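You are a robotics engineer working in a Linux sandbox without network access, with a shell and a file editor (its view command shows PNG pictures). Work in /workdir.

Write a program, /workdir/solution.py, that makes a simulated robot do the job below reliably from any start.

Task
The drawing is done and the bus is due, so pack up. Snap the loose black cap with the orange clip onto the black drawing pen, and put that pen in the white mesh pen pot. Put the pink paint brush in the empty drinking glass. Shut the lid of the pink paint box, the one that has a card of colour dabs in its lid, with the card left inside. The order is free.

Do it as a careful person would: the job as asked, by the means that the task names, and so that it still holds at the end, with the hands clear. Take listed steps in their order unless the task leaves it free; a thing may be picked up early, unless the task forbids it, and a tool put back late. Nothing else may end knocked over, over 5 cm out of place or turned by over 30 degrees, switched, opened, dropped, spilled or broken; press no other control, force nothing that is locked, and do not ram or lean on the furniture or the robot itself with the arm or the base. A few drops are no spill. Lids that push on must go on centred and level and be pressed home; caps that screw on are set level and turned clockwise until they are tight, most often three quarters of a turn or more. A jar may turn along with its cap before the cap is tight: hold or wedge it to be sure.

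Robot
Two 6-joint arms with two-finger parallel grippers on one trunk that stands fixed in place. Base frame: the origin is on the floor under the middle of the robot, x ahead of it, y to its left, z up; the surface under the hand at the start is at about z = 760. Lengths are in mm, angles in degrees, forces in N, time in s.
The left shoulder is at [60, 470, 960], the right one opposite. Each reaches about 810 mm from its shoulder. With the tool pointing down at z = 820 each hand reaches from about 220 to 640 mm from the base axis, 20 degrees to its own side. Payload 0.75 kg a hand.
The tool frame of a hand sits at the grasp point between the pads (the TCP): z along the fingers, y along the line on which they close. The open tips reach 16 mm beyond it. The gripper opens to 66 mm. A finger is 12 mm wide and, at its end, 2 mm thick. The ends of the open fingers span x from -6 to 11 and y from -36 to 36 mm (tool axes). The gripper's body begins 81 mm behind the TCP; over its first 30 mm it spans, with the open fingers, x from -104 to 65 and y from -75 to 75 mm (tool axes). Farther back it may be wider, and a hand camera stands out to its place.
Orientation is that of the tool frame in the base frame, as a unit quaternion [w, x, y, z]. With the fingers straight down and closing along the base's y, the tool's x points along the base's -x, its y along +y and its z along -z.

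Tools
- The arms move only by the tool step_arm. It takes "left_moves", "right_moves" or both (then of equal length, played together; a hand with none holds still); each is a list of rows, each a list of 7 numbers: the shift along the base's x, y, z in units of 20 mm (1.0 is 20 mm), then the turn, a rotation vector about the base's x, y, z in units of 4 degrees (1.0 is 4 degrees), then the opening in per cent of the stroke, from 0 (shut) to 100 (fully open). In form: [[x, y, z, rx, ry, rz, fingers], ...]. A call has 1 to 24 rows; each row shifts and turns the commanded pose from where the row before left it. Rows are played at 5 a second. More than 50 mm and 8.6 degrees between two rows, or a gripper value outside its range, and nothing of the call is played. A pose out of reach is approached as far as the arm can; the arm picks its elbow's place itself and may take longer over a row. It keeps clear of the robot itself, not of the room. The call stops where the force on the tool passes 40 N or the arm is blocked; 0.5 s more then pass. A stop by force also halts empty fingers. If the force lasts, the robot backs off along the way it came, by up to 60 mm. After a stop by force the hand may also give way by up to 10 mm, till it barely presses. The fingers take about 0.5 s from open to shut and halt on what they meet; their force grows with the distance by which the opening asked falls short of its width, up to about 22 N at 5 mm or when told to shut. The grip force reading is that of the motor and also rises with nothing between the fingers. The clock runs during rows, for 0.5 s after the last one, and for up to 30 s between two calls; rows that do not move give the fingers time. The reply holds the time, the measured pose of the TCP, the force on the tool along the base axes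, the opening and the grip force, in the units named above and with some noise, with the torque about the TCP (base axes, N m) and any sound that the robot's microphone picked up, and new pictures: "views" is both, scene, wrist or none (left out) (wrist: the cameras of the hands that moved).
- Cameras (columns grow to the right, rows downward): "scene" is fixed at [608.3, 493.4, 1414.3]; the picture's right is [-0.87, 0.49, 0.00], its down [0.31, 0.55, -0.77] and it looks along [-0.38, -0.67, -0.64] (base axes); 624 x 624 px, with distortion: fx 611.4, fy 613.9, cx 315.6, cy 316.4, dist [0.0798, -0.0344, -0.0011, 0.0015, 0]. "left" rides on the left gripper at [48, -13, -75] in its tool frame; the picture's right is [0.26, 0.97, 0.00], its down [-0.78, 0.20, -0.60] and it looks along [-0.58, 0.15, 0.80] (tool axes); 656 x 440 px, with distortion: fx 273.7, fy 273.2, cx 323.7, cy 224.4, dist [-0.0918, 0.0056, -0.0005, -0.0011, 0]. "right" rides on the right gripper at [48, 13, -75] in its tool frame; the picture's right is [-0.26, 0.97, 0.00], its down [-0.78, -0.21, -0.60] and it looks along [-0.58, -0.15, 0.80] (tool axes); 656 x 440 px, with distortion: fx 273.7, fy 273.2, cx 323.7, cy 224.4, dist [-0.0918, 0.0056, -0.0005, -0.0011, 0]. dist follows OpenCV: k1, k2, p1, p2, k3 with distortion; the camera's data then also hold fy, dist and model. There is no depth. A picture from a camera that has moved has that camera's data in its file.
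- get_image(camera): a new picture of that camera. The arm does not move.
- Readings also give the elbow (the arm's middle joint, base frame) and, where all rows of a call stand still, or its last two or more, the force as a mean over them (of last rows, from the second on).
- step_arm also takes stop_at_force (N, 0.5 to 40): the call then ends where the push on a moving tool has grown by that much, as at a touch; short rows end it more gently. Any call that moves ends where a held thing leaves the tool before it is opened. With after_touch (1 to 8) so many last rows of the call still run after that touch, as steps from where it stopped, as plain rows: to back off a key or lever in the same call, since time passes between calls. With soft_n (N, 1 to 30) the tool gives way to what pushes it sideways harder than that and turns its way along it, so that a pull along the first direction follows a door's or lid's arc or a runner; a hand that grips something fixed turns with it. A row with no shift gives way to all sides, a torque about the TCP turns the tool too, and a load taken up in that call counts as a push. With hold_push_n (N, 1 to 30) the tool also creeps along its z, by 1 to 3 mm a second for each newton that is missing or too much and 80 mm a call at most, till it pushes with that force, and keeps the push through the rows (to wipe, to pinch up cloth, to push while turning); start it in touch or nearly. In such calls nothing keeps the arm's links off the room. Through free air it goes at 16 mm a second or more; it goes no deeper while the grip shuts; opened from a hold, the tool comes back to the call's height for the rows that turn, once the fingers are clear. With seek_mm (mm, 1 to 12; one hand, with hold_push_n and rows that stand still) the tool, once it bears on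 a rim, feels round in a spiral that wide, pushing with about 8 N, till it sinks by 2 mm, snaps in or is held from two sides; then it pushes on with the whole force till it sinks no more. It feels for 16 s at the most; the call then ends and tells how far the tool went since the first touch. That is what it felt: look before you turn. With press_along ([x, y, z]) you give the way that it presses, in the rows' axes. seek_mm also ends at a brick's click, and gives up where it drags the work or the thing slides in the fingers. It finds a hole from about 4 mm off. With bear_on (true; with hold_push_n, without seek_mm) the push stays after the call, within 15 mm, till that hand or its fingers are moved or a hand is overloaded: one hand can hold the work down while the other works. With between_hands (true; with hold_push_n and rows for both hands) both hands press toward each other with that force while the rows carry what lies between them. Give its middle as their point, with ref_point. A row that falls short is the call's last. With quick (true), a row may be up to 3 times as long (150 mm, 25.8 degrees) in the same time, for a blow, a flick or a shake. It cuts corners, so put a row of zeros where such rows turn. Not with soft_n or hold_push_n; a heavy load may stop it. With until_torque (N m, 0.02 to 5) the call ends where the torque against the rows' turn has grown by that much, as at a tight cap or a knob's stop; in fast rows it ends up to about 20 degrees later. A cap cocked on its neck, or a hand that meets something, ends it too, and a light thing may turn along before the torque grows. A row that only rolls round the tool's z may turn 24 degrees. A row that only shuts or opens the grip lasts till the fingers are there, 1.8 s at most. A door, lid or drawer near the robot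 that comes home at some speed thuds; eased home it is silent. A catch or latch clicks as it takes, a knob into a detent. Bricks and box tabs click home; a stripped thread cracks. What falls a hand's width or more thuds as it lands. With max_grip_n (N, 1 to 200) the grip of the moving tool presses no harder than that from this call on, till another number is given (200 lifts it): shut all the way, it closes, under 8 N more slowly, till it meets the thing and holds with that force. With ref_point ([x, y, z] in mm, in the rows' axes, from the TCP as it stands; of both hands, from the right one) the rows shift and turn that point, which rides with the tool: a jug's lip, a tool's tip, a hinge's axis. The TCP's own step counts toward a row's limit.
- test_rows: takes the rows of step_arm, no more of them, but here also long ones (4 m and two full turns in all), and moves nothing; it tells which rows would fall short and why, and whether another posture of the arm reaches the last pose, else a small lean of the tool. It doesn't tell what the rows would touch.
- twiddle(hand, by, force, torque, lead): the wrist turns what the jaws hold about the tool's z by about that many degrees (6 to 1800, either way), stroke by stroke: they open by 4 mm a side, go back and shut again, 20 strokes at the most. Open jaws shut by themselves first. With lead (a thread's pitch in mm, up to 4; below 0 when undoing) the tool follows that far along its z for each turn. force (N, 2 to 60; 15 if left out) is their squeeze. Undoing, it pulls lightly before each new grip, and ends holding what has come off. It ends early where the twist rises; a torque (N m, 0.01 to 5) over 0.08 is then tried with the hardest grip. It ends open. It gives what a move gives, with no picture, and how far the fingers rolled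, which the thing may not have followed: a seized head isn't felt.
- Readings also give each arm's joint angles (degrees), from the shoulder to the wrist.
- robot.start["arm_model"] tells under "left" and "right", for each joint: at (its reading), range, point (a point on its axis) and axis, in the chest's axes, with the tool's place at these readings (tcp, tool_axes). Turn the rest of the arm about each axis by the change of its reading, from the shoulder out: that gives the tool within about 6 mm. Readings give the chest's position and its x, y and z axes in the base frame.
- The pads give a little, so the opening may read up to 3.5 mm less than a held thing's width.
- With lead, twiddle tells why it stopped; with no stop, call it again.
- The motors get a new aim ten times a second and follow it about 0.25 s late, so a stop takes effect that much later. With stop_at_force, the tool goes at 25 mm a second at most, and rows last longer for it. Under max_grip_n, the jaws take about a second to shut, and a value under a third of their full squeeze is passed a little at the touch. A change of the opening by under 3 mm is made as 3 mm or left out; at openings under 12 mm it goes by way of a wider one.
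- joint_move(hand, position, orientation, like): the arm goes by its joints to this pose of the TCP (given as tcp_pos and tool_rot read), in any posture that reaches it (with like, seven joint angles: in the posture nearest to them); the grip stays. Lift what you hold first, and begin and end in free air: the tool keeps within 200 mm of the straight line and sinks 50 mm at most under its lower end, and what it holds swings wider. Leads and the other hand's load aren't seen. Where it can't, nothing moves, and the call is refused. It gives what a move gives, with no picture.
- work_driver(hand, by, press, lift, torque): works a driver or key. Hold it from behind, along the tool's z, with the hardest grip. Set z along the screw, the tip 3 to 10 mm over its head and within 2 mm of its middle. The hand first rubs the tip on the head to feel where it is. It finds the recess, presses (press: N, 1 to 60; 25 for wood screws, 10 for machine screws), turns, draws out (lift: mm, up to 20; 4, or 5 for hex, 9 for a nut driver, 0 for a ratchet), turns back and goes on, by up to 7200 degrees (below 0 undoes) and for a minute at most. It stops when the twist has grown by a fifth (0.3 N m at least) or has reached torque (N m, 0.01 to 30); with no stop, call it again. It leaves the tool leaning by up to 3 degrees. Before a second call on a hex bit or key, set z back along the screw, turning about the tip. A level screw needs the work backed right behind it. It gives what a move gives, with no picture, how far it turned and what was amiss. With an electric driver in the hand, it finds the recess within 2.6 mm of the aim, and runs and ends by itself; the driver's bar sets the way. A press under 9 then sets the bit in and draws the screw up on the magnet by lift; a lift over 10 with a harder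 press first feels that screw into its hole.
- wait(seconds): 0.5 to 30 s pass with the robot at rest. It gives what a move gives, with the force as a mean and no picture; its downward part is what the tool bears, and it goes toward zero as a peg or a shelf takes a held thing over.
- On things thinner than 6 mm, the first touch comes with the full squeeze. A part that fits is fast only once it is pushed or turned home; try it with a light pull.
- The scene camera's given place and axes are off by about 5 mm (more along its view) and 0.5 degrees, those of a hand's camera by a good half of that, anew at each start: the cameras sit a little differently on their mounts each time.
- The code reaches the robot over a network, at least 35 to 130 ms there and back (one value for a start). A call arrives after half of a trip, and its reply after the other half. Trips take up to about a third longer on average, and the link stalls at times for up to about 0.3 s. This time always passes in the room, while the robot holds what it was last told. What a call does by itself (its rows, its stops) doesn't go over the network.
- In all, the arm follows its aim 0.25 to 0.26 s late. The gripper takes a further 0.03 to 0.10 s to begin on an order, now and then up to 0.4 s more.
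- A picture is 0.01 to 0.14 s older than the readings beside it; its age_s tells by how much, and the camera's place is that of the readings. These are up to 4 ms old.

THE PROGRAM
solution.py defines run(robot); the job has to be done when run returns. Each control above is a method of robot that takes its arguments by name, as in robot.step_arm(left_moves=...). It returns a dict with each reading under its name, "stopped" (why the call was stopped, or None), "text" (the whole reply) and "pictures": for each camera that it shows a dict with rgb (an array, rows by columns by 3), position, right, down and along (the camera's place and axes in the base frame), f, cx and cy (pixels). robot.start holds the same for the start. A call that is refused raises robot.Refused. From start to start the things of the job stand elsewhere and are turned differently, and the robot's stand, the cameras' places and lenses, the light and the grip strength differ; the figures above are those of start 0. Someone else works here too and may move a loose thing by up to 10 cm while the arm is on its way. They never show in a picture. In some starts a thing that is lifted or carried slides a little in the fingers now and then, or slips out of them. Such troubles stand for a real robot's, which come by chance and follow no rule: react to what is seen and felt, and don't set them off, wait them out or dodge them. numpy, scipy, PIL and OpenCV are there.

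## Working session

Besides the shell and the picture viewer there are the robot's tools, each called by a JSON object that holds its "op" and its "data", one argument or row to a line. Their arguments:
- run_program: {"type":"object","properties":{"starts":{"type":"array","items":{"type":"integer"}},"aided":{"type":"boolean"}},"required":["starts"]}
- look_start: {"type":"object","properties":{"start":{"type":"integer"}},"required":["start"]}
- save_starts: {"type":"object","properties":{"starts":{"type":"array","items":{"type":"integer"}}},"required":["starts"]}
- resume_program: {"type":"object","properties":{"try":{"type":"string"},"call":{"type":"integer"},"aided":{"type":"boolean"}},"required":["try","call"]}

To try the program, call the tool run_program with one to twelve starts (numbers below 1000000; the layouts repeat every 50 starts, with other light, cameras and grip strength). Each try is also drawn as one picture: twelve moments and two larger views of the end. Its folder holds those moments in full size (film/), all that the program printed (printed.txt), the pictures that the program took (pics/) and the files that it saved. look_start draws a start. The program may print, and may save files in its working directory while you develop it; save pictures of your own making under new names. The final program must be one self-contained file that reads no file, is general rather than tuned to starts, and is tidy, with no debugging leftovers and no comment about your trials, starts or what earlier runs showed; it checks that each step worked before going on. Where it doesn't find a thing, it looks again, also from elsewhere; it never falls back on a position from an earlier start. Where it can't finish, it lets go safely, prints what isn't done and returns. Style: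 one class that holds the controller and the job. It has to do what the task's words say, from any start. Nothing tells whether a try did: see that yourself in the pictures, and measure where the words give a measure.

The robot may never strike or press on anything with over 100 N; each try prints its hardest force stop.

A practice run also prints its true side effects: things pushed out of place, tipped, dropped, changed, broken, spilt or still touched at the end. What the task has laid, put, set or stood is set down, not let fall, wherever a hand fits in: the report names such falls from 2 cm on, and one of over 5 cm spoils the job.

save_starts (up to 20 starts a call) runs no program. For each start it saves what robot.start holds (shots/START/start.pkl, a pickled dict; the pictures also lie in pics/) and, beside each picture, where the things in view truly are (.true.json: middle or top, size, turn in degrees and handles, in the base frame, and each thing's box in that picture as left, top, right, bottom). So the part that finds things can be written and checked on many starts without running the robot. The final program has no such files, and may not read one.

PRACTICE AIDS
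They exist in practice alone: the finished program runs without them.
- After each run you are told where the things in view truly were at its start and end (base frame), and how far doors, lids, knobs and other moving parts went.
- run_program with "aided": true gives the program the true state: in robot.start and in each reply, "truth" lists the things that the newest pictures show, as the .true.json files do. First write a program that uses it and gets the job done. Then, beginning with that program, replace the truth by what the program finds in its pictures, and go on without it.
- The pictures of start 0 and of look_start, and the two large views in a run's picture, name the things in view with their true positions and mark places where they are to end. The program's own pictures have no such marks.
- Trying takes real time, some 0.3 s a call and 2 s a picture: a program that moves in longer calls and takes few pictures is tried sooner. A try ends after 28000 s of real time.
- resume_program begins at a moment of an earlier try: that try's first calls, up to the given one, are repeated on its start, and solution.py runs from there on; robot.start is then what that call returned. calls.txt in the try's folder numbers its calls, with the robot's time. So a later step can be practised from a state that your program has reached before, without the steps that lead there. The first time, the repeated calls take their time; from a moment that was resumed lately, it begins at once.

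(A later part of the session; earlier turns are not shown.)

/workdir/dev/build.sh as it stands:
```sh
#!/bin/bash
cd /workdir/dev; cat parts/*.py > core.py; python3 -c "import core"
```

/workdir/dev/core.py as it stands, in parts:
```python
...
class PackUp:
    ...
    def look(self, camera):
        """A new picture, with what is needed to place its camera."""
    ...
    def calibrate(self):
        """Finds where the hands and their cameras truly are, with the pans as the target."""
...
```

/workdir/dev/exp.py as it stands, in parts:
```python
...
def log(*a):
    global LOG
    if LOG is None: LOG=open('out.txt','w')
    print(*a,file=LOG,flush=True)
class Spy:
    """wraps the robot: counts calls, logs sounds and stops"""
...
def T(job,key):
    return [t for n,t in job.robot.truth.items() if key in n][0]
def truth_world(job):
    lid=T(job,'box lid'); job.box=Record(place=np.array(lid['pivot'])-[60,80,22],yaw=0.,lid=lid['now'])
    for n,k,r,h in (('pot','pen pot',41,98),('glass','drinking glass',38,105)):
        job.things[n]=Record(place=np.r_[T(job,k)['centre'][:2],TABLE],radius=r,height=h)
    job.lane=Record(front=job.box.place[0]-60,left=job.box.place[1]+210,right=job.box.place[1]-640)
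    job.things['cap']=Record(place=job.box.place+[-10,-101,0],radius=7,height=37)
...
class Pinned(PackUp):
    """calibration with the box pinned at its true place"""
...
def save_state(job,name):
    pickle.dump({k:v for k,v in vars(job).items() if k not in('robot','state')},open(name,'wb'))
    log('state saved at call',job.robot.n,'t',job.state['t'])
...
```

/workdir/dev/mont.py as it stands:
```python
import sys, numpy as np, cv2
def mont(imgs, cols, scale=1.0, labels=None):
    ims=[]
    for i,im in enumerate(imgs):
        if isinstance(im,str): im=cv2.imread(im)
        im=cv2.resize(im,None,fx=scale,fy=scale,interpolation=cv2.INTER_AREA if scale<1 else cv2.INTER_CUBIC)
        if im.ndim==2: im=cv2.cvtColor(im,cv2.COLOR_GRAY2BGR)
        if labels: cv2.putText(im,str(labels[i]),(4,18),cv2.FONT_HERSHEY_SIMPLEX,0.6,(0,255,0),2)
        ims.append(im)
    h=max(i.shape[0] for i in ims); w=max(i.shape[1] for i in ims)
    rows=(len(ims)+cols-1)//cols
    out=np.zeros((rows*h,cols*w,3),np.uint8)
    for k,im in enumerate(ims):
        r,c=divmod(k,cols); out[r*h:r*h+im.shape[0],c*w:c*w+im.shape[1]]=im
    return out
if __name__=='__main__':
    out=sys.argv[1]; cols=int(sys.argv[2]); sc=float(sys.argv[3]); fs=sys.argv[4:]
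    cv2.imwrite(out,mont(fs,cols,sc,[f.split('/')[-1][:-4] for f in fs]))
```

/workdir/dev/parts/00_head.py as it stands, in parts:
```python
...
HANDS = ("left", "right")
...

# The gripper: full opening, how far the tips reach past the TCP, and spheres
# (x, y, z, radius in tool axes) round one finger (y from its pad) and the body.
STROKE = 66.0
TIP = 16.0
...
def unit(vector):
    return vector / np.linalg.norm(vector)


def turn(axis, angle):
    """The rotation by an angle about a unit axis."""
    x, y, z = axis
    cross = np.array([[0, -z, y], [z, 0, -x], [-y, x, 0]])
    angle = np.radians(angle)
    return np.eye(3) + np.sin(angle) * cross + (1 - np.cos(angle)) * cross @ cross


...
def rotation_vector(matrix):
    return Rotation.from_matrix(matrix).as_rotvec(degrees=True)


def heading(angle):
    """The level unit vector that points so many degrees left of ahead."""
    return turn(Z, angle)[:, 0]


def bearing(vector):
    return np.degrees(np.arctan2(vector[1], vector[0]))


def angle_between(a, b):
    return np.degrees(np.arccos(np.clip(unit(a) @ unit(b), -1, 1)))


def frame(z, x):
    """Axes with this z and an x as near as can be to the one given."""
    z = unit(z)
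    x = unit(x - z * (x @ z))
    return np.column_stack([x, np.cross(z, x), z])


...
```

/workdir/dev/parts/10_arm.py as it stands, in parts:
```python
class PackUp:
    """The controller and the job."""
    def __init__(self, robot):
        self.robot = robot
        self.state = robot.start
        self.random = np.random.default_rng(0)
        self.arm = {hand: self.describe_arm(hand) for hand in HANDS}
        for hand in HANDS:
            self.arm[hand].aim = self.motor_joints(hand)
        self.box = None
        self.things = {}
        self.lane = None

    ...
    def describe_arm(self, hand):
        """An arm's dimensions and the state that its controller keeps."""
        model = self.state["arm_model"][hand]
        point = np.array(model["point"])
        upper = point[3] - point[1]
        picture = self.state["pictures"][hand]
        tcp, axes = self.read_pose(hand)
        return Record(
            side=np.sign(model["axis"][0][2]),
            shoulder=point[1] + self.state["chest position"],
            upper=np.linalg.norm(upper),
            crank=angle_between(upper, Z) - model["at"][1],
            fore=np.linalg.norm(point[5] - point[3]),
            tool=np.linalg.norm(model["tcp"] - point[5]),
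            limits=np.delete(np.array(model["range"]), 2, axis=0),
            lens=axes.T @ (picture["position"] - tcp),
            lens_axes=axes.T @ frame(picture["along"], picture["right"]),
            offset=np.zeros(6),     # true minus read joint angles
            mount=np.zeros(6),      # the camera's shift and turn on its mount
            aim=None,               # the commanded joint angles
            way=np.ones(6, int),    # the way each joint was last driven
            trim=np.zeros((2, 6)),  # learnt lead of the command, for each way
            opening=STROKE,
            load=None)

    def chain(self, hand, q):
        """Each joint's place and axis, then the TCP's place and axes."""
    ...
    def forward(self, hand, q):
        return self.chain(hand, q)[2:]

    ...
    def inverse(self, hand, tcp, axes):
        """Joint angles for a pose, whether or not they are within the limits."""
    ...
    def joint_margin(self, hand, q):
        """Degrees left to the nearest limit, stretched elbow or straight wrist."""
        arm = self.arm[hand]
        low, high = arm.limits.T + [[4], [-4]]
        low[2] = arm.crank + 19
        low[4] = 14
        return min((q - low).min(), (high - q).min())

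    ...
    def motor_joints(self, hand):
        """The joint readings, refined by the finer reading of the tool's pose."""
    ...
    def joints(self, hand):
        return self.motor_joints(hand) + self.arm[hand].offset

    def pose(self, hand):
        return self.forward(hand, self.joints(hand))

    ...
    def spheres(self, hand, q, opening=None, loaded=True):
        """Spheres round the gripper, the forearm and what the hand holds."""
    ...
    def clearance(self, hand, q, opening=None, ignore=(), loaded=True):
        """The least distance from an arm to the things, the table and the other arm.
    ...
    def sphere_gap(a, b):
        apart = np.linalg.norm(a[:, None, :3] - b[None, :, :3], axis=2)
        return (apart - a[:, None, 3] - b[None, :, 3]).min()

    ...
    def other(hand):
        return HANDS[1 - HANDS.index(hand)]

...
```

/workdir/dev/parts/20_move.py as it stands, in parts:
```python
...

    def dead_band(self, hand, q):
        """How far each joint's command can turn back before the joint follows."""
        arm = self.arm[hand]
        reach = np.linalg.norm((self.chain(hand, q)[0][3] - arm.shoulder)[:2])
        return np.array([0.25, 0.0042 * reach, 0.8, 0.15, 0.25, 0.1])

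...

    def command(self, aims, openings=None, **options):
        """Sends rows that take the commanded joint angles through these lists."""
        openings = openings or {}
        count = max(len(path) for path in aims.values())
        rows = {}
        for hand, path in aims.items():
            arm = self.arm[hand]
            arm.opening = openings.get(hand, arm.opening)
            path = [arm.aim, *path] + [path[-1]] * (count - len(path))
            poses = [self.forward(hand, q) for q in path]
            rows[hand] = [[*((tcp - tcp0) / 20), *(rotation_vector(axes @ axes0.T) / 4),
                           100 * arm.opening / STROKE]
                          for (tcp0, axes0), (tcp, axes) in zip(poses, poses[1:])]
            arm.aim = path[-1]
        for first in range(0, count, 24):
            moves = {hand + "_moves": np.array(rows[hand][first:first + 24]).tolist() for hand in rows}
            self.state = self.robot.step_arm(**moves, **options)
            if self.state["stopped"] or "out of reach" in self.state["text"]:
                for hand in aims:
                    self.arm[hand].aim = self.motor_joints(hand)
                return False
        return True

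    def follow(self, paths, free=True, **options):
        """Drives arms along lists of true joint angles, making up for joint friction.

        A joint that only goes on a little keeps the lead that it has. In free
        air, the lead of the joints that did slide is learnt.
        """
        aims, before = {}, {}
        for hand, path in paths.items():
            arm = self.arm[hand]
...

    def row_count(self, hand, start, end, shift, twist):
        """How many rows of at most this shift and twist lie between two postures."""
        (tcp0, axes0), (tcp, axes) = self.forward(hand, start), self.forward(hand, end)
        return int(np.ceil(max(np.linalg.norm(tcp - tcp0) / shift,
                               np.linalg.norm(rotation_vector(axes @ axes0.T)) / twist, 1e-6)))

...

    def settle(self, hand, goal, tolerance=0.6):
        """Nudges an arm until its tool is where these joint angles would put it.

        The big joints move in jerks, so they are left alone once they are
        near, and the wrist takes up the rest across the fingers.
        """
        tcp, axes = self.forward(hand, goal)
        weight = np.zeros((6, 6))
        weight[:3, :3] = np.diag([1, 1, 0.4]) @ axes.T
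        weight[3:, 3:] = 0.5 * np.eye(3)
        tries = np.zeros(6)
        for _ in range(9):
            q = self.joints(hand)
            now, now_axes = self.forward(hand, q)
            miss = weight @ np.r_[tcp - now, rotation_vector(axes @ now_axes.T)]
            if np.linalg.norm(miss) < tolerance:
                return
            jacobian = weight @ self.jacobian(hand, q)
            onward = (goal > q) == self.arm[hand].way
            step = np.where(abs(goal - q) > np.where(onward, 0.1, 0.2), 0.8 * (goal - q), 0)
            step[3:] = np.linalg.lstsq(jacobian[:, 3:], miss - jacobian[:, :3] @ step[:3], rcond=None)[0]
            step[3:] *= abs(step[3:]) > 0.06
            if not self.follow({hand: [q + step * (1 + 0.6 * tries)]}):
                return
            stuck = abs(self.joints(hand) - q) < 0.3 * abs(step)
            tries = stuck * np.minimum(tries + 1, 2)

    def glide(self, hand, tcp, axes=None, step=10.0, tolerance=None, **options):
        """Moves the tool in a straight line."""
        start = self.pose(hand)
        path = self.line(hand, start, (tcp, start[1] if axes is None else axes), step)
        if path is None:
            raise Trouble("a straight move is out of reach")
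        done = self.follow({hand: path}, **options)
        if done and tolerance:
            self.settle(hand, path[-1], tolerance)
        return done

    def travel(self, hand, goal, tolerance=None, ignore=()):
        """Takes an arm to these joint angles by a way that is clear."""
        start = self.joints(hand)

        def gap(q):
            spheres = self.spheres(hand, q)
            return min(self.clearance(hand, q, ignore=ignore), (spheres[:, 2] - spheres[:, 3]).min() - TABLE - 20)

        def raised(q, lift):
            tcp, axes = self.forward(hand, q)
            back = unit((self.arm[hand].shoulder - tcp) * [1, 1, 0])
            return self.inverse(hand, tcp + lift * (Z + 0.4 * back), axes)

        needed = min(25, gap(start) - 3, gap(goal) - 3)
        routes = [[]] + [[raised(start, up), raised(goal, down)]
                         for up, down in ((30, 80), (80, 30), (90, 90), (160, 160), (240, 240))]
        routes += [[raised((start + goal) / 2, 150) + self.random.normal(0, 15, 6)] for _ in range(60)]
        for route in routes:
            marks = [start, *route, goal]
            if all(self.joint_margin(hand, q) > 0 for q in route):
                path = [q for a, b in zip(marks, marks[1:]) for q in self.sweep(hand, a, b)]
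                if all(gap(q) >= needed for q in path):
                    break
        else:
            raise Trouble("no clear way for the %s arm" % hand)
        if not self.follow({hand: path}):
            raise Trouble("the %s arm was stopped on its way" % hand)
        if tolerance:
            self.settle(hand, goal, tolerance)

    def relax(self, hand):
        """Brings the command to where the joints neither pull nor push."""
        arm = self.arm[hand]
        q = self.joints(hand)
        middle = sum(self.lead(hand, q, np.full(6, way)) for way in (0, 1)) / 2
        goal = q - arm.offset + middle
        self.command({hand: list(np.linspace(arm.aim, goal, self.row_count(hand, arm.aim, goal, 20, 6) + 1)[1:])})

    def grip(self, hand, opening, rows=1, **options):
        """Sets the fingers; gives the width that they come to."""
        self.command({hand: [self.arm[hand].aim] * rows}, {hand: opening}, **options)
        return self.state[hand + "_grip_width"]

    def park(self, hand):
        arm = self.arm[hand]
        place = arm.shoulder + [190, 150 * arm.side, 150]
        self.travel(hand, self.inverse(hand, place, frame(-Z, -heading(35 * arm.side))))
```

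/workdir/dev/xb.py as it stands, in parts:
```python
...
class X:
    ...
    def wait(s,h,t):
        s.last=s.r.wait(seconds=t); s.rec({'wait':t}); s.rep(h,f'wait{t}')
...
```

```bash
cd /workdir && python3 - <<'E'
p='dev/parts/20_move.py'; s=open(p).read()
a=s.index('    def dead_band'); b=s.index('    def command')
s=s[:a]+'''    def slack(self, hand, q):
        """How far each joint sags under its command, and how far friction lets it trail."""
        places, axes, _, tool = self.chain(hand, q)
        weights = np.array([0.0181 * (places[2] - places[0]), 0.0131 * (places[3] - places[2]), tool[:, 2]])
        borne = np.array([weights[first:].sum(0) for first in (0, 0, 1, 2, 2, 2)])
        torque = (axes * np.cross(borne, Z)).sum(1)
        return -JOINT_GIVE * torque, JOINT_FRICTION + JOINT_LOAD_FRICTION * abs(torque)

    def lead(self, hand, q, way):
        """How far the command must be ahead of joints that slide this way (1, -1 or 0 for at rest)."""
        sag, trail = self.slack(hand, q)
        return way * trail - sag

'''+s[b:]
a=s.index('    def follow'); b=s.index('    def row_count')
s=s[:a]+'''    def follow(self, hand, path, **options):
        """Drives an arm along a list of true joint angles, making up for sag and friction.

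        A joint that only goes on a little keeps the lead that it has.
        """
        arm = self.arm[hand]
        last = first = self.joints(hand)
        kept = arm.aim - (last - arm.offset) - self.lead(hand, last, arm.way)
        aims = [arm.aim]
        for q in path:
            way = np.where(abs(q - last) > 0.02, np.sign(q - last), arm.way)
            kept *= (way == arm.way) & (abs(q - first) < 0.6)
            arm.way, last = way, q
            goal = q - arm.offset + self.lead(hand, q, way) + kept
            aims += list(np.linspace(aims[-1], goal, self.row_count(hand, aims[-1], goal, 45, 8) + 1)[1:])
        return self.command(hand, aims[1:], **options)

'''+s[b:]
a=s.index('    def command'); b=s.index('    def follow')
s=s[:a]+'''    def command(self, hand, aims, **options):
        """Sends rows that take the commanded joint angles through this list."""
        arm = self.arm[hand]
        poses = [self.forward(hand, q) for q in [arm.aim, *aims]]
        rows = np.array([[*((tcp - tcp0) / 20), *(rotation_vector(axes @ axes0.T) / 4), 100 * arm.opening / STROKE]
                         for (tcp0, axes0), (tcp, axes) in zip(poses, poses[1:])]).tolist()
        arm.aim = aims[-1]
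        for first in range(0, len(rows), 24):
            self.state = self.robot.step_arm(**{hand + "_moves": rows[first:first + 24]}, **options)
            if self.state["stopped"] or "out of reach" in self.state["text"]:
                arm.aim, arm.way = self.motor_joints(hand), np.zeros(6)
                return False
        return True

'''+s[b:]
a=s.index('    def settle'); b=s.index('    def glide')
s=s[:a]+'''    def settle(self, hand, goal, tolerance=0.6, point=TIP * Z):
        """Nudges an arm until a point of its tool is where these joint angles would put it.

        The big joints move in jerks, so they are left alone once they are
        near, and the wrist takes up the rest across the fingers.
        """
        tcp, axes = self.forward(hand, goal)
        weight = np.zeros((6, 6))
        weight[:3, :3] = np.diag([1, 1, 0.4]) @ axes.T
        weight[:3, 3:] = weight[:3, :3] @ np.radians(np.cross(np.eye(3), axes @ point)).T
        weight[3:, 3:] = 0.3 * np.eye(3)
        tries = np.zeros(6)
        for _ in range(8):
            q = self.joints(hand)
            now, now_axes = self.forward(hand, q)
            miss = weight @ np.r_[tcp - now, rotation_vector(axes @ now_axes.T)]
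            if np.linalg.norm(miss) < tolerance:
                return
            jacobian = weight @ self.jacobian(hand, q)
            best = None
            for big in ([], [0], [1], [2], [0, 1], [0, 2], [1, 2], [0, 1, 2]):
                used = big + [3, 4, 5]
                step = np.zeros(6)
                step[used] = np.linalg.lstsq(jacobian[:, used], miss, rcond=None)[0]
                back = step * self.arm[hand].way < 0
                cost = np.linalg.norm(miss - jacobian @ step) + (0.15 + 0.25 * back)[big].sum()
                if best is None or cost < best[0]:
                    best = cost, step
            step = 0.85 * best[1] * (abs(best[1]) > 0.05)
            if not self.follow(hand, [q + step * (1 + 0.6 * tries)]):
                return
            stuck = abs(self.joints(hand) - q) < 0.3 * abs(step)
            tries = stuck * np.minimum(tries + 1, 2)

'''+s[b:]
s=s.replace("self.follow({hand: path}, **options)","self.follow(hand, path, **options)").replace("self.follow({hand: path})","self.follow(hand, path)")
a=s.index('    def relax'); b=s.index('    def park')
s=s[:a]+'''    def relax(self, hand):
        """Brings the command to where the joints neither pull nor push."""
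        arm = self.arm[hand]
        q = self.joints(hand)
        arm.way = np.zeros(6)
        goal = q - arm.offset + self.lead(hand, q, arm.way)
        self.command(hand, np.linspace(arm.aim, goal, self.row_count(hand, arm.aim, goal, 20, 6) + 1)[1:])

    def grip(self, hand, opening, **options):
        """Sets the fingers; gives the width that they come to."""
        arm = self.arm[hand]
        arm.opening = opening
        self.command(hand, [arm.aim], **options)
        return self.state[hand + "_grip_width"]

'''+s[b:]
open(p,'w').write(s)
p='dev/parts/10_arm.py'; s=open(p).read()
s=s.replace('''            self.arm[hand].aim = self.motor_joints(hand)
''','''            q = self.motor_joints(hand)
            self.arm[hand].aim = q + 0.75 * self.lead(hand, q, 0)
''')
s=s.replace('''            way=np.ones(6, int),    # the way each joint was last driven
            trim=np.zeros((2, 6)),  # learnt lead of the command, for each way
''','''            way=np.zeros(6),        # the way each joint was last driven
''')
open(p,'w').write(s)
p='dev/parts/00_head.py'; s=open(p).read()
s=s.replace('''# The gripper:''','''# Each joint's give (degrees per N m of weight) and friction (degrees, and per N m).
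JOINT_GIVE = np.array([0, 0.183, 0.105, 0.49, 0.17, 0])
JOINT_FRICTION = np.array([0.15, 0.53, 0.42, 0.17, 0.22, 0.18])
JOINT_LOAD_FRICTION = np.array([0, 0.086, 0, 0, 0, 0])

# The gripper:''')
open(p,'w').write(s)
E
dev/build.sh
cat > solution.py <<'E'
import sys; sys.path.insert(0,'/workdir/dev')
from exp import *
def run(robot):
    job=PackUp(Spy(robot)); truth_world(job); rng=np.random.default_rng(1)
    R=[]
    for k in range(12):
        s=job.state=job.robot.wait(seconds=0.5); p=robot.get_image(camera='right')['pictures']['right'] if k<5 else p
        R.append(np.r_[s['right_tcp_pos'],np.array(s['right_tool_rot'])*115,s['right_joint angles'],job.motor_joints('right'),s['right_contact_force'],np.array(p['along'])*57,p['position']])
    np.set_printoptions(precision=3); R=np.array(R); log(R.std(0)[:-6],R[:5,-6:].std(0)); log(p['along'],p['position']); np.set_printoptions(precision=2)
    for h in HANDS:
        job.park(job.other(h)); n=0
        while n<7:
            p=np.array([380,0,930])+rng.uniform(-1,1,3)*[120,200,100]
            arm=job.arm[h]
            ax=turn(Z,bearing(p-arm.shoulder)+rng.uniform(-50,50))@turn(Y,180-rng.uniform(0,40))@turn(Z,rng.uniform(-150,150))
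            q=job.inverse(h,p,ax)
            if job.joint_margin(h,q)<8 or job.clearance(h,q)<50: continue
            n+=1
            try: job.travel(h,q)
            except Trouble as e: log(e); continue
            err=lambda:(job.pose(h)[0]+job.pose(h)[1][:,2]*16-p-ax[:,2]*16)@ax
            e0=err(); c=job.robot.n; job.settle(h,q); c=job.robot.n-c; e1=err()
            job.state=job.robot.wait(seconds=2); e2=err()
            p=p-25*Z; job.glide(h,p,ax,step=5); e3=err(); c2=job.robot.n; job.settle(h,job.inverse(h,p,ax)); c2=job.robot.n-c2
            log(h,int(q[2]),e0,c,e1,e2,'| down',e3,c2,err())
E
```

```text
(no output)
```

{"op": "run_program", "data": {
  "starts": [0],
  "aided": true
}}

```text
start 0: the program ran to its end; ended at 231 s after 176 calls; force stops 0; side effects: none; picture: runs/011_start0/film.png
truly, at the start (base frame, mm): black drawing pen middle [480.0, -103.0, 765.0], turned 0.0 degrees; pen pot middle [560.0, -130.0, 809.0], turned -90.0 degrees; round paint brush middle [390.0, -248.0, 763.0], turned -69.0 degrees; drinking glass middle [484.0, -276.0, 813.0], turned 173.0 degrees; new paint box lid middle [489.0, 80.0, 836.0], turned to 112.7 degrees (shut 0.0, open 185.0); new umber paint pan middle [375.0, 92.0, 775.0], turned -90.0 degrees; new olive paint pan middle [375.0, 74.0, 775.0], turned -90.0 degrees; new sap green paint pan middle [375.0, 111.0, 775.0], turned -90.0 degrees; new sepia paint pan middle [375.0, 55.0, 775.0], turned -90.0 degrees; new sienna paint pan middle [375.0, 130.0, 775.0], turned -90.0 degrees; colour swatch card middle [487.0, 80.0, 834.0], turned -90.0 degrees; new slate paint pan middle [375.0, 37.0, 775.0], turned -90.0 degrees; new indigo paint pan middle [396.0,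 92.0, 775.0], turned -90.0 degrees; new turquoise paint pan middle [396.0, 74.0, 775.0], turned -90.0 degrees; new black paint pan middle [375.0, 18.0, 775.0], turned -90.0 degrees; new sky blue paint pan middle [396.0, 111.0, 775.0], turned -90.0 degrees
truly, at the end (base frame, mm): black drawing pen middle [480.0, -103.0, 765.0], turned 0.0 degrees; pen pot middle [560.0, -130.0, 809.0], turned -90.0 degrees; round paint brush middle [390.0, -248.0, 763.0], turned -69.0 degrees; drinking glass middle [484.0, -276.0, 813.0], turned 173.0 degrees; new paint box lid middle [489.0, 80.0, 836.0], turned to 112.7 degrees (shut 0.0, open 185.0); black pen cap middle [390.0, -21.0, 778.0], turned -90.0 degrees; new black paint pan middle [375.0, 18.0, 775.0], turned -90.0 degrees; new slate paint pan middle [375.0, 37.0, 775.0], turned -90.0 degrees; new deep green paint pan middle [396.0, 18.0, 775.0], turned -90.0 degrees; new sepia paint pan middle [375.0, 55.0, 775.0], turned -90.0 degrees; new cobalt paint pan middle [396.0, 37.0, 775.0], turned -90.0 degrees; new violet paint pan middle [416.0, 18.0, 775.0], turned -90.0 degrees; new mint green paint pan middle [396.0, 55.0, 775.0], turned -90.0 degrees; new olive paint pan middle [375.0, 74.0, 775.0], turned -90.0 degrees; new scarlet paint pan middle [416.0, 37.0, 775.0], turned -90.0 degrees; new apricot paint pan middle [437.0, 18.0, 775.0], turned -90.0 degrees
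truly, parts that move: new paint box lid turns from 0 (shut) to 185 (open) degrees: 112.7 at the start, 112.7 to 112.7 on the way, 112.7 at the end
```

```bash
cd /workdir && cat runs/011_start0/out.txt
```

```text
[0.049 0.049 0.037 0.    0.    0.    0.    0.    0.    0.    0.    0.    0.    0.    0.007 0.004 0.005 0.003 0.003 0.004 0.506 0.535 0.444] [0.004 0.    0.004 0.04  0.    0.   ]
[ 0.571 -0.156 -0.806] [ 302.5 -215.4 1126.2]
left 94 [ 0.1  -0.89 -1.17] 8 [ 1.09  0.37 -0.32] [ 0.98  0.29 -0.73] | down [-0.13  0.22 -1.2 ] 0 [-0.13  0.22 -1.2 ]
left 97 [ 0.77 -0.78  0.9 ] 2 [-0.56 -0.08 -0.2 ] [-0.37 -0.08 -0.8 ] | down [ 0.23 -0.42  0.5 ] 0 [ 0.23 -0.42  0.5 ]
left 71 [-1.35  1.06 -0.38] 2 [-0.51 -0.03  0.24] [-1.02 -0.49 -0.09] | down [ 0.99  0.21 -0.8 ] 4 [ 0.08  0.44 -0.42]
left 105 [ 0.33  1.1  -0.14] 2 [ 0.13 -0.03 -0.02] [ 1.17  0.5  -0.01] | down [-0.32 -0.66 -0.25] 6 [-0.28 -0.31 -0.57]
left 57 [0.68 1.04 1.69] 8 [-0.33  0.91  0.9 ] [-0.6  -0.02  0.94] | down [-0.27 -1.25 -2.28] 4 [-0.28 -0.08 -0.18]
left 90 [-0.6   0.65 -1.09] 1 [-0.33 -0.08 -0.8 ] [-0.08  0.11 -0.91] | down [-0.3   0.88 -0.89] 4 [-0.04 -0.1   0.34]
left 67 [-0.33 -1.73  0.41] 8 [0.01 0.87 0.2 ] [-0.1   0.57  0.63] | down [ 1.06  1.22 -3.56] 8 [ 0.07 -0.77  0.13]
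right 91 [ 0.9   1.56 -1.57] 3 [ 0.28 -0.17  0.24] [ 0.49  0.57 -0.31] | down [ 0.07 -0.23 -0.32] 0 [ 0.07 -0.23 -0.32]
right 73 [1.3  0.28 0.13] 8 [ 1.2  -0.56  0.21] [ 1.3  -0.68 -0.24] | down [-0.63 -0.62  0.73] 6 [ 0.17  0.3  -0.82]
right 118 [-1.02 -0.04  1.17] 7 [ 0.05  0.11 -0.28] [-0.28  0.36 -0.68] | down [0.08 1.06 0.53] 8 [ 0.59 -0.03 -1.05]
right 100 [ 0.95 -0.07  0.7 ] 8 [ 0.72  1.36 -0.39] [ 0.92  1.66 -0.38] | down [ 0.05  0.33 -0.15] 0 [ 0.05  0.33 -0.15]
right 78 [ 0.05 -1.05  1.02] 1 [0.13 0.34 0.68] [ 0.79 -0.16  0.69] | down [-0.13  0.1   0.38] 0 [-0.13  0.1   0.38]
right 120 [-0.37 -0.01  0.49] 0 [-0.37 -0.01  0.49] [-0.75 -0.29  0.22] | down [-1.57  0.5   0.72] 6 [ 0.32 -0.21 -0.41]
right 96 [ 0.11  0.24 -0.02] 0 [ 0.11  0.24 -0.02] [ 0.   -0.48 -0.28] | down [-0.5  -1.13 -0.28] 8 [-1.15  0.69 -0.64]
```

```bash
cd /workdir && cat > solution.py <<'E'
import sys; sys.path.insert(0,'/workdir/dev')
from exp import *
def run(robot):
    job=PackUp(Spy(robot)); truth_world(job); h='right'
    q=job.inverse(h,np.array([380,-130,930.]),turn(X,15)@frame(-Z,-Y)); job.travel(h,q); job.state=job.robot.wait(seconds=1); job.relax(h)
    for j in (3,4,0,2):
        q0=job.joints(h); a0=job.arm[h].aim.copy(); out=[]
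        seq=list(np.arange(1,8)*0.1)+list(0.7-np.arange(1,15)*0.1) if j!=2 else list(np.arange(1,8)*0.14)+list(0.98-np.arange(1,15)*0.14)
        for d in seq:
            a=a0.copy(); a[j]+=d; job.command(h,[a]); out.append(job.joints(h)-q0)
        job.command(h,[a0])
        out=np.array(out); log('joint',j); log(np.round(np.array(seq)*100).astype(int))
        for k in range(6):
            if abs(out[:,k]).max()>0.04: log(np.round(out[:,k]*100).astype(int),k)
E
```

```text
(no output)
```

{"op": "resume_program", "data": {
  "try": "011_start0",
  "call": 0,
  "aided": true
}}

```text
refused: call: 1 to 176 in that try
```

```bash
cd /workdir && cat runs/012_start0/out.txt
```

```text
cat: runs/012_start0/out.txt: No such file or directory
```

{"op": "run_program", "data": {
  "starts": [0],
  "aided": true
}}

```text
start 0: the program ran to its end; ended at 74 s after 91 calls; force stops 0; side effects: none; picture: runs/012_start0/film.png
truly, at the start (base frame, mm): black drawing pen middle [480.0, -103.0, 765.0], turned 0.0 degrees; pen pot middle [560.0, -130.0, 809.0], turned -90.0 degrees; round paint brush middle [390.0, -248.0, 763.0], turned -69.0 degrees; drinking glass middle [484.0, -276.0, 813.0], turned 173.0 degrees; new paint box lid middle [489.0, 80.0, 836.0], turned to 112.7 degrees (shut 0.0, open 185.0); new umber paint pan middle [375.0, 92.0, 775.0], turned -90.0 degrees; new olive paint pan middle [375.0, 74.0, 775.0], turned -90.0 degrees; new sap green paint pan middle [375.0, 111.0, 775.0], turned -90.0 degrees; new sepia paint pan middle [375.0, 55.0, 775.0], turned -90.0 degrees; new sienna paint pan middle [375.0, 130.0, 775.0], turned -90.0 degrees; colour swatch card middle [487.0, 80.0, 834.0], turned -90.0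 degrees; new slate paint pan middle [375.0, 37.0, 775.0], turned -90.0 degrees; new indigo paint pan middle [396.0, 92.0, 775.0], turned -90.0 degrees; new turquoise paint pan middle [396.0, 74.0, 775.0], turned -90.0 degrees; new black paint pan middle [375.0, 18.0, 775.0], turned -90.0 degrees; new sky blue paint pan middle [396.0, 111.0, 775.0], turned -90.0 degrees
truly, at the end (base frame, mm): black drawing pen middle [480.0, -103.0, 765.0], turned 0.0 degrees; pen pot middle [560.0, -130.0, 809.0], turned -90.0 degrees; round paint brush middle [390.0, -248.0, 763.0], turned -69.0 degrees; drinking glass middle [484.0, -276.0, 813.0], turned 173.0 degrees; new paint box lid middle [489.0, 80.0, 836.0], turned to 112.7 degrees (shut 0.0, open 185.0); black pen cap middle [390.0, -21.0, 778.0], turned -90.0 degrees; new black paint pan middle [375.0, 18.0, 775.0], turned -90.0 degrees; new deep green paint pan middle [396.0, 18.0, 775.0], turned -90.0 degrees; new violet paint pan middle [416.0, 18.0, 775.0], turned -90.0 degrees; new apricot paint pan middle [437.0, 18.0, 775.0], turned -90.0 degrees; new slate paint pan middle [375.0, 37.0, 775.0], turned -90.0 degrees; new cobalt paint pan middle [396.0, 37.0, 775.0], turned -90.0 degrees; new scarlet paint pan middle [416.0, 37.0, 775.0], turned -90.0 degrees; new coral paint pan middle [437.0, 37.0, 775.0], turned -90.0 degrees; new sepia paint pan middle [375.0, 55.0, 775.0], turned -90.0 degrees; new mint green paint pan middle [396.0, 55.0, 775.0], turned -90.0 degrees
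truly, parts that move: new paint box lid turns from 0 (shut) to 185 (open) degrees: 112.7 at the start, 112.7 to 112.7 on the way, 112.7 at the end
```

```bash
cd /workdir && cat $(ls -d runs/* | tail -1)/out.txt
```

```text
joint 3
[ 10  20  30  40  50  60  70  60  50  40  30  20  10   0 -10 -20 -30 -40 -50 -60 -70]
[ 0 -1  1  0 -1  0 -2 -7 -8 -7 -6 -6 -6 -6 -5 -6 -6 -7 -7 -8 -8] 0
[-1  0 -1  0 -1  1 -4 -4 -4 -4 -5 -5 -4 -4 -6 -5 -7 -7 -6 -9 -9] 1
[  0  -5  -6  -8 -10 -17 -14 -15 -15 -15 -15 -15 -17 -17 -14 -15 -15 -14 -13  -8  -8] 2
[ 0  0 26 30 30 30 83 83 87 42 37 37 38 38 38 38 -5 -6 -6 -6 -6] 3
[ 1  6 25 25 25 38 35 35 36 29 29 29 24 24 19 18 -3 -4 -4 -9 -9] 4
[  0   0  -3  -5  -5  -3 -31 -38 -43 -33 -31 -31 -32 -32 -32 -32 -32 -33 -33 -33 -33] 5
joint 4
[ 10  20  30  40  50  60  70  60  50  40  30  20  10   0 -10 -20 -30 -40 -50 -60 -70]
[  2   3   4   7   7   7   2   0   1  -4  -7  -8  -8  -8 -10 -10 -10  -9 -10 -11 -14] 2
[ 12  -8 -10  -4  -4  -5   5   9   5   5   5  12  16  16  17  16  20  19  20  20  18] 3
[  0   0  42  39  39  43  79  91  86  89  89  55  55  56  55  50 -20 -20 -21 -20 -17] 4
[  1   6   9   7   7   8   8   8   9   9   9  -3  -5  -5  -5  -6 -10 -10 -10 -10 -11] 5
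joint 0
[ 10  20  30  40  50  60  70  60  50  40  30  20  10   0 -10 -20 -30 -40 -50 -60 -70]
[  2   5  14  23  47  55  63  63  63  58  44  29  16   9   1   1 -13 -14 -24 -26 -39] 0
[ -2   2   0  -1   2   0  -6  -6  -6  -6  -5  -6  -3  -2  -5  -6 -11 -11 -12  -8  -6] 2
[ -2   2   3   3 -18 -19 -17 -17 -17 -18   2  16  21  21  20  -6  -5  -5  -5  -5  -5] 3
[10 13 18 26 52 52 56 56 56 56 57 57 55 55 57 64 63 63 72 50 51] 4
[ 8  4  8 18 16 16 12 12 12 18 15 17  4 -5 -8 20 17 17 16 27 24] 5
joint 2
[ 14  28  42  56  70  84  98  84  70  56  42  28  14   0 -14 -28 -42 -56 -70 -84 -98]
[12 12 11 12 10  8  7  7  6  6  6  6  6  5  6  6  5 -4 -4 -4 -4] 0
[-2 -2 -3  0 -4 -3 -4 -5 -4 -4 -4 -7 -3 -2 -5 -4 -7 -3 -2 -4 -1] 1
[ 17  17  20  31  64  67  68  70  69  69  67  40  12  10  11   6   4 -32 -40 -44 -66] 2
[-23 -23 -11 -12  -8   9   8   8   8   8   8   8   8   8  14  13  14  20  20  22  22] 3
[-10   6   2   6   6  24  25  25  25  25  25  46  57  57  38  41  38  47  50  50  52] 4
[ 10  11  11  12  -1   4 -10 -10 -10 -10 -10  -8  -6  -6 -21 -20 -21 -33 -33 -38 -37] 5
```

```bash
cd /workdir && sed -i 's/def settle(self, hand, goal, tolerance=0.6, point=TIP \* Z)/def settle(self, hand, goal, tolerance=1.0, point=TIP * Z)/; s/for _ in range(8):/for _ in range(5):/' dev/parts/20_move.py && dev/build.sh
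cat > dev/capx.py <<'E'
from exp import *
def rep(job,tag,cams=('left','right')):
    for c in cams: job.look(c)
    log(tag,'call',job.robot.n,[ (T(job,k)['centre'],T(job,k)['yaw'],T(job,k)['tilt']) for k in ('drawing pen','pen cap') if any(k in n for n in job.robot.truth)],
        [(job.state[h+'_grip_width'],job.state[h+'_grip_force'],job.state[h+'_contact_force']) for h in HANDS])
def held(job,h):
    t,a=job.pose(h); l=job.arm[h].load; return t+a@l.end,a@l.axis
def posture(job,h,end,axis,closing):
    l=job.arm[h].load; ax=frame(axis,closing)@frame(l.axis,Y).T
    return job.inverse(h,end-ax@l.end,ax)
def plan_meeting(job,ph,ch):
    best=None; rng=job.random
    for _ in range(3000):
        P=np.array([340,0,1000])+rng.uniform(-1,1,3)*[70,120,60]; u=unit(Z+np.r_[rng.uniform(-.5,.5,2),0])
        c=frame(u,heading(rng.uniform(0,360)))[:,0]; c2=turn(u,rng.choice([-90,90])+rng.uniform(-15,15))@c
        qp=posture(job,ph,P,-u,c); m=job.joint_margin(ph,qp)
        if m<15: continue
        qc=[posture(job,ch,P+d*u,u,c2) for d in (40,-40)]; m=min(m,*[job.joint_margin(ch,q) for q in qc])
        if m<15: continue
        gap=job.sphere_gap(job.spheres(ph,qp,loaded=False),job.spheres(ch,posture(job,ch,P-30*u,u,c2),loaded=False))
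        room=min(job.clearance(ph,qp,ignore=['arm']),job.clearance(ch,qc[1],ignore=['arm']))
        score=min(m,35)+min(gap,15)+min(room,40)/2-angle_between(u,Z)/4
        if gap>5 and room>25 and (best is None or score>best.score): best=Record(score=score,P=P,u=u,c=c,c2=c2,qp=qp,qc=qc,gap=gap,room=room)
    return best
def pick_both(job):
    off=job.box.place-[400,80,760]
    h='right'; ax=turn(Y,-12)@frame(-Z,-Y); g=np.array([480,-113,765.])+off; local=np.array([2.3,0,10.5])
    tcp=g-ax@local
    job.grip(h,22)
    job.travel(h,job.inverse(h,tcp+25*Z,ax),1)
    job.glide(h,tcp-3*Z,ax,step=5); log('down',job.pose(h)[0]-tcp)
    job.relax(h); job.grip(h,0); t,a=job.pose(h); log('relaxed',t-tcp)
    nib=a.T@(np.array([480,-166.5,765])+off-t); nib[1]=0; log('nib',nib)
    job.arm[h].load=Record(end=nib,axis=-X,length=127)
    job.glide(h,tcp+60*Z,ax); rep(job,'pen lifted',[h]); log('model',held(job,h)[0]+63.5*held(job,h)[1])
    job.park(h)
    h='left'; ax=turn(X,-25)@frame(-Z,Y)
    mouth=np.array([390,-21,760.])+off; tcp=mouth+25*Z-ax@[2,0,8]
    job.grip(h,26)
    job.travel(h,job.inverse(h,tcp+35*Z,ax),1,ignore=['cap'])
    job.glide(h,tcp,ax,step=5,tolerance=1); t,a=job.pose(h); log('down',t-tcp)
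    job.grip(h,0); cl=a.T@(mouth-t); cl[1]=0
    job.arm[h].load=Record(end=cl,axis=unit(a.T@Z*[1,0,1]),length=37); log(job.arm[h].load)
    job.glide(h,tcp+60*Z,ax); rep(job,'cap lifted',[h]); log('model',held(job,h)[0]+18.5*held(job,h)[1])
    del job.things['cap']
def align(job,m,d,side=np.zeros(3),tol=1.0,ph='right',ch='left'):
    n,a=held(job,ph); q=posture(job,ch,n-a*d+side,-a,m.c2); ok=job.glide(ch,*job.forward(ch,q),step=4)
    if tol: job.settle(ch,q,tol,job.arm[ch].load.end)
    return ok
def rel(job,m,ph='right',ch='left'):
    n,a=held(job,ph); e,b=held(job,ch); F=frame(-a,m.c)
    return (e-n)@F, b@F*57.3, (n-m.P)@F
E
cat > solution.py <<'E'
import sys; sys.path.insert(0,'/workdir/dev')
from capx import *
def run(robot):
    job=Pinned(Spy(robot)); truth_world(job)
    s,e=job.calibrate(); save_state(job,'cal.state')
    pick_both(job)
    m=job.m=plan_meeting(job,'right','left'); log(m)
    job.travel('right',m.qp); job.relax('right'); job.travel('left',m.qc[0])
    align(job,m,12); rep(job,'met',['left','right','scene']); log(rel(job,m))
    save_state(job,'met.state')
    n,a=held(job,'right')
    for d in (2,-6,-12,-18,-24,-28,-32,-36,-40,-44,-48,-52):
        q=posture(job,'left',n-a*d,-a,m.c2); ok=job.glide('left',*job.forward('left',q),step=4)
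        log(d,ok,*rel(job,m)); rep(job,'push',['right'])
        if not ok: break
    rep(job,'end',['left','scene'])
E
```

```text
(no output)
```

{"op": "run_program", "data": {
  "starts": [0],
  "aided": true
}}

```text
start 0: the program ran to its end; ended at 198 s after 134 calls; force stops 0; side effects: pen is still touched; pen/cap is still touched; picture: runs/013_start0/film.png
truly, at the start (base frame, mm): black drawing pen middle [480.0, -103.0, 765.0], turned 0.0 degrees; pen pot middle [560.0, -130.0, 809.0], turned -90.0 degrees; round paint brush middle [390.0, -248.0, 763.0], turned -69.0 degrees; drinking glass middle [484.0, -276.0, 813.0], turned 173.0 degrees; new paint box lid middle [489.0, 80.0, 836.0], turned to 112.7 degrees (shut 0.0, open 185.0); new umber paint pan middle [375.0, 92.0, 775.0], turned -90.0 degrees; new olive paint pan middle [375.0, 74.0, 775.0], turned -90.0 degrees; new sap green paint pan middle [375.0, 111.0, 775.0], turned -90.0 degrees; new sepia paint pan middle [375.0, 55.0, 775.0], turned -90.0 degrees; new sienna paint pan middle [375.0, 130.0, 775.0], turned -90.0 degrees; colour swatch card middle [487.0, 80.0, 834.0], turned -90.0 degrees; new slate paint pan middle [375.0, 37.0, 775.0], turned -90.0 degrees; new indigo paint pan middle [396.0, 92.0, 775.0], turned -90.0 degrees; new turquoise paint pan middle [396.0, 74.0, 775.0], turned -90.0 degrees; new black paint pan middle [375.0, 18.0, 775.0], turned -90.0 degrees; new sky blue paint pan middle [396.0, 111.0, 775.0], turned -90.0 degrees
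truly, at the end (base frame, mm): black drawing pen middle [270.0, 50.0, 942.0], turned 106.0 degrees; pen pot middle [560.0, -130.0, 809.0], turned -90.0 degrees; round paint brush middle [390.0, -248.0, 763.0], turned -69.0 degrees; drinking glass middle [484.0, -276.0, 813.0], turned 173.0 degrees; new paint box lid middle [489.0, 80.0, 836.0], turned to 112.7 degrees (shut 0.0, open 185.0); black pen cap middle [278.0, 57.0, 995.0], turned -54.0 degrees; new slate paint pan middle [375.0, 37.0, 775.0], turned -90.0 degrees; new sepia paint pan middle [375.0, 55.0, 775.0], turned -90.0 degrees; new black paint pan middle [375.0, 18.0, 775.0], turned -90.0 degrees; new olive paint pan middle [375.0, 74.0, 775.0], turned -90.0 degrees; new umber paint pan middle [375.0, 92.0, 775.0], turned -90.0 degrees; new sap green paint pan middle [375.0, 111.0, 775.0], turned -90.0 degrees; new cobalt paint pan middle [396.0, 37.0, 775.0], turned -90.0 degrees; new mint green paint pan middle [396.0, 55.0, 775.0], turned -90.0 degrees; new deep green paint pan middle [396.0, 18.0, 775.0], turned -90.0 degrees; new turquoise paint pan middle [396.0, 74.0, 775.0], turned -90.0 degrees
truly, parts that move: new paint box lid turns from 0 (shut) to 185 (open) degrees: 112.7 at the start, 112.7 to 112.7 on the way, 112.7 at the end
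```

```bash
cd /workdir && cat $(ls -d runs/* | tail -1)/out.txt
```

```text
state saved at call 62 t 114.7
down [0.3  0.03 2.8 ]
relaxed [-0.09 -0.26  3.  ]
nib [55.45  0.   13.79]
pen lifted call 71 [([478.0, -102.0, 821.0], 0.0, 90), ([390.0, -21.0, 778.0], -90.0, 0)] [(66.0, 0.2, [-1.0, 0.1, -0.5]), (8.5, 21.8, [-0.7, -1.3, -9.2])]
model [ 478.65 -102.66  820.54]
down [-0.32  0.49  0.22]
namespace(end=array([11.93,  0.  , 31.17]), axis=array([-0.41, -0.  , -0.91]), length=37)
cap lifted call 85 [([253.0, -316.0, 1096.0], -55.0, 90), ([389.0, -21.0, 838.0], -90.0, 1)] [(10.8, 22.3, [1.2, -0.6, -8.2]), (8.5, 21.9, [5.6, 4.0, 1.1])]
model [389.11 -21.64 838.55]
namespace(score=np.float64(67.17914712448314), P=array([ 281.86,   63.15, 1014.9 ]), u=array([0.14, 0.14, 0.98]), c=array([ 0.54, -0.84,  0.04]), c2=array([ 0.79,  0.58, -0.19]), qp=array([  84.89,   27.21,  104.23, -107.88,   55.04,  -49.19]), qc=[array([55.85,  1.41, 87.86,  9.89, 64.06,  2.83]), array([ 58.23,   3.73, 100.09,  10.31,  49.32,   2.57])], gap=np.float64(32.85881800327948), room=np.float64(40.091449078422784))
met call 95 [([271.0, 54.0, 953.0], 106.0, 9), ([284.0, 67.0, 1044.0], -53.0, 11)] [(10.8, 21.5, [0.7, 0.4, 5.7]), (8.5, 21.8, [0.8, 1.7, -2.3])]
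(array([0.07, 0.76, 9.53]), array([ 0.22,  0.3 , 57.3 ]), array([-0.63, -2.5 ,  1.44]))
state saved at call 95 t 170.2
2 True [-0.35  0.11  2.34] [ 0.31  0.14 57.3 ] [-0.55 -2.52  1.54]
push call 98 [([271.0, 55.0, 954.0], 106.0, 9), ([282.0, 66.0, 1037.0], -53.0, 11)] [(10.8, 22.3, [1.6, -0.8, 6.8]), (8.5, 22.0, [0.5, 1.4, -1.7])]
-6 True [ 0.17  0.6  -6.87] [-0.03 -0.35 57.3 ] [-0.56 -2.53  1.74]
push call 101 [([271.0, 55.0, 954.0], 106.0, 9), ([282.0, 65.0, 1028.0], -53.0, 10)] [(10.8, 22.0, [3.2, -1.8, 6.8]), (8.5, 22.3, [1.0, 0.1, -1.9])]
-12 True [ -0.26  -1.97 -10.83] [-0.04  0.42 57.3 ] [-0.53 -2.59  1.95]
push call 104 [([271.0, 55.0, 954.0], 106.0, 9), ([279.0, 64.0, 1025.0], -53.0, 11)] [(10.8, 21.9, [1.4, -1.7, 6.5]), (8.5, 22.1, [0.3, 1.1, -1.3])]
-18 True [ -0.02  -0.55 -17.96] [-0.09  0.36 57.3 ] [-0.56 -2.48  2.11]
push call 107 [([271.0, 55.0, 954.0], 106.0, 9), ([279.0, 63.0, 1017.0], -53.0, 11)] [(10.8, 22.3, [2.0, -1.3, 6.5]), (8.5, 22.0, [0.4, 1.9, -1.5])]
-24 True [  0.25  -0.04 -24.5 ] [-0.14  0.   57.3 ] [-0.66 -2.58  2.27]
push call 110 [([271.0, 55.0, 954.0], 106.0, 9), ([278.0, 62.0, 1011.0], -53.0, 11)] [(10.8, 22.4, [2.5, -2.5, 7.2]), (8.5, 22.1, [0.2, 2.7, -2.6])]
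-28 True [  0.69  -1.55 -27.05] [-0.22  0.21 57.3 ] [-0.58 -2.66  2.41]
push call 113 [([271.0, 54.0, 954.0], 106.0, 9), ([277.0, 61.0, 1009.0], -53.0, 11)] [(10.8, 22.1, [0.7, -2.4, 8.8]), (8.5, 21.7, [0.5, 1.2, -2.0])]
  [call 114 t 183.6 ] heard: snap
-32 True [  0.97  -1.18 -28.34] [-0.94 -0.15 57.29] [ 0.59 -2.35  0.89]
push call 116 [([271.0, 53.0, 953.0], 106.0, 10), ([278.0, 60.0, 1006.0], -53.0, 11)] [(10.8, 22.0, [3.0, -5.2, 10.5]), (8.5, 22.1, [-0.9, 1.7, -1.8])]
-36 True [  0.8   -0.87 -28.13] [-1.1  -0.41 57.29] [ 0.83 -2.12 -0.56]
push call 119 [([271.0, 53.0, 951.0], 106.0, 10), ([278.0, 60.0, 1005.0], -54.0, 11)] [(10.8, 22.0, [0.5, -4.6, 12.7]), (8.5, 22.5, [0.1, 1.2, -2.5])]
-40 True [  1.01  -0.85 -28.29] [-1.56 -1.01 57.27] [ 1.78 -1.55 -2.18]
push call 122 [([272.0, 52.0, 949.0], 106.0, 10), ([279.0, 59.0, 1003.0], -53.0, 11)] [(10.8, 21.8, [2.9, -1.4, 15.7]), (8.5, 21.7, [-0.6, -1.7, -3.7])]
-44 True [  0.9   -1.04 -28.09] [-1.75 -1.12 57.26] [ 2.42 -0.66 -5.9 ]
push call 125 [([271.0, 51.0, 946.0], 106.0, 11), ([279.0, 58.0, 1000.0], -53.0, 11)] [(10.8, 22.1, [5.7, -4.1, 16.3]), (8.5, 22.0, [-1.3, -1.5, -4.3])]
-48 True [  0.82  -0.72 -28.36] [-1.51 -1.5  57.26] [ 1.52 -0.96 -7.9 ]
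push call 128 [([270.0, 51.0, 944.0], 106.0, 11), ([277.0, 58.0, 998.0], -53.0, 11)] [(10.8, 21.6, [3.3, -0.5, 13.7]), (8.5, 22.1, [-1.3, 0.6, -5.8])]
-52 True [  1.1   -1.02 -28.41] [-2.07 -1.86 57.23] [ 2.51 -0.65 -9.85]
push call 131 [([271.0, 50.0, 942.0], 106.0, 11), ([278.0, 57.0, 996.0], -54.0, 11)] [(10.8, 22.4, [5.9, -0.4, 17.1]), (8.5, 21.9, [-2.5, -3.3, -5.7])]
end call 134 [([270.0, 50.0, 942.0], 106.0, 11), ([278.0, 57.0, 995.0], -54.0, 11)] [(10.8, 21.8, [5.6, 0.0, 15.6]), (8.5, 22.4, [-1.4, -3.1, -6.5])]
```

```bash
cd /workdir
cd runs/013_start0/pics && ls *.png | tail -22 | tr '\n' ' '; python3 - <<'E'
import sys,cv2,numpy as np,glob; sys.path.insert(0,'/workdir/dev')
from mont import mont
g=lambda f:(255*(cv2.imread(f)/255.)**.7).astype(np.uint8)
F=sorted(glob.glob('*.png'))
fs=[F[-17],F[-16],F[-15],F[-3],F[-2],F[-1]]
cv2.imwrite('/workdir/view/m0.png',mont([g(f)[:440] for f in fs],3,.8,fs))
E
```

```text
070_right.png 073_right.png 077_right.png 090_right.png 106_left.png 115_left.png 117_right.png 118_scene.png 121_right.png 124_right.png 127_right.png 130_right.png 134_right.png 137_right.png 140_right.png 143_right.png 146_right.png 150_right.png 153_right.png 156_right.png 158_left.png 159_scene.png 
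```

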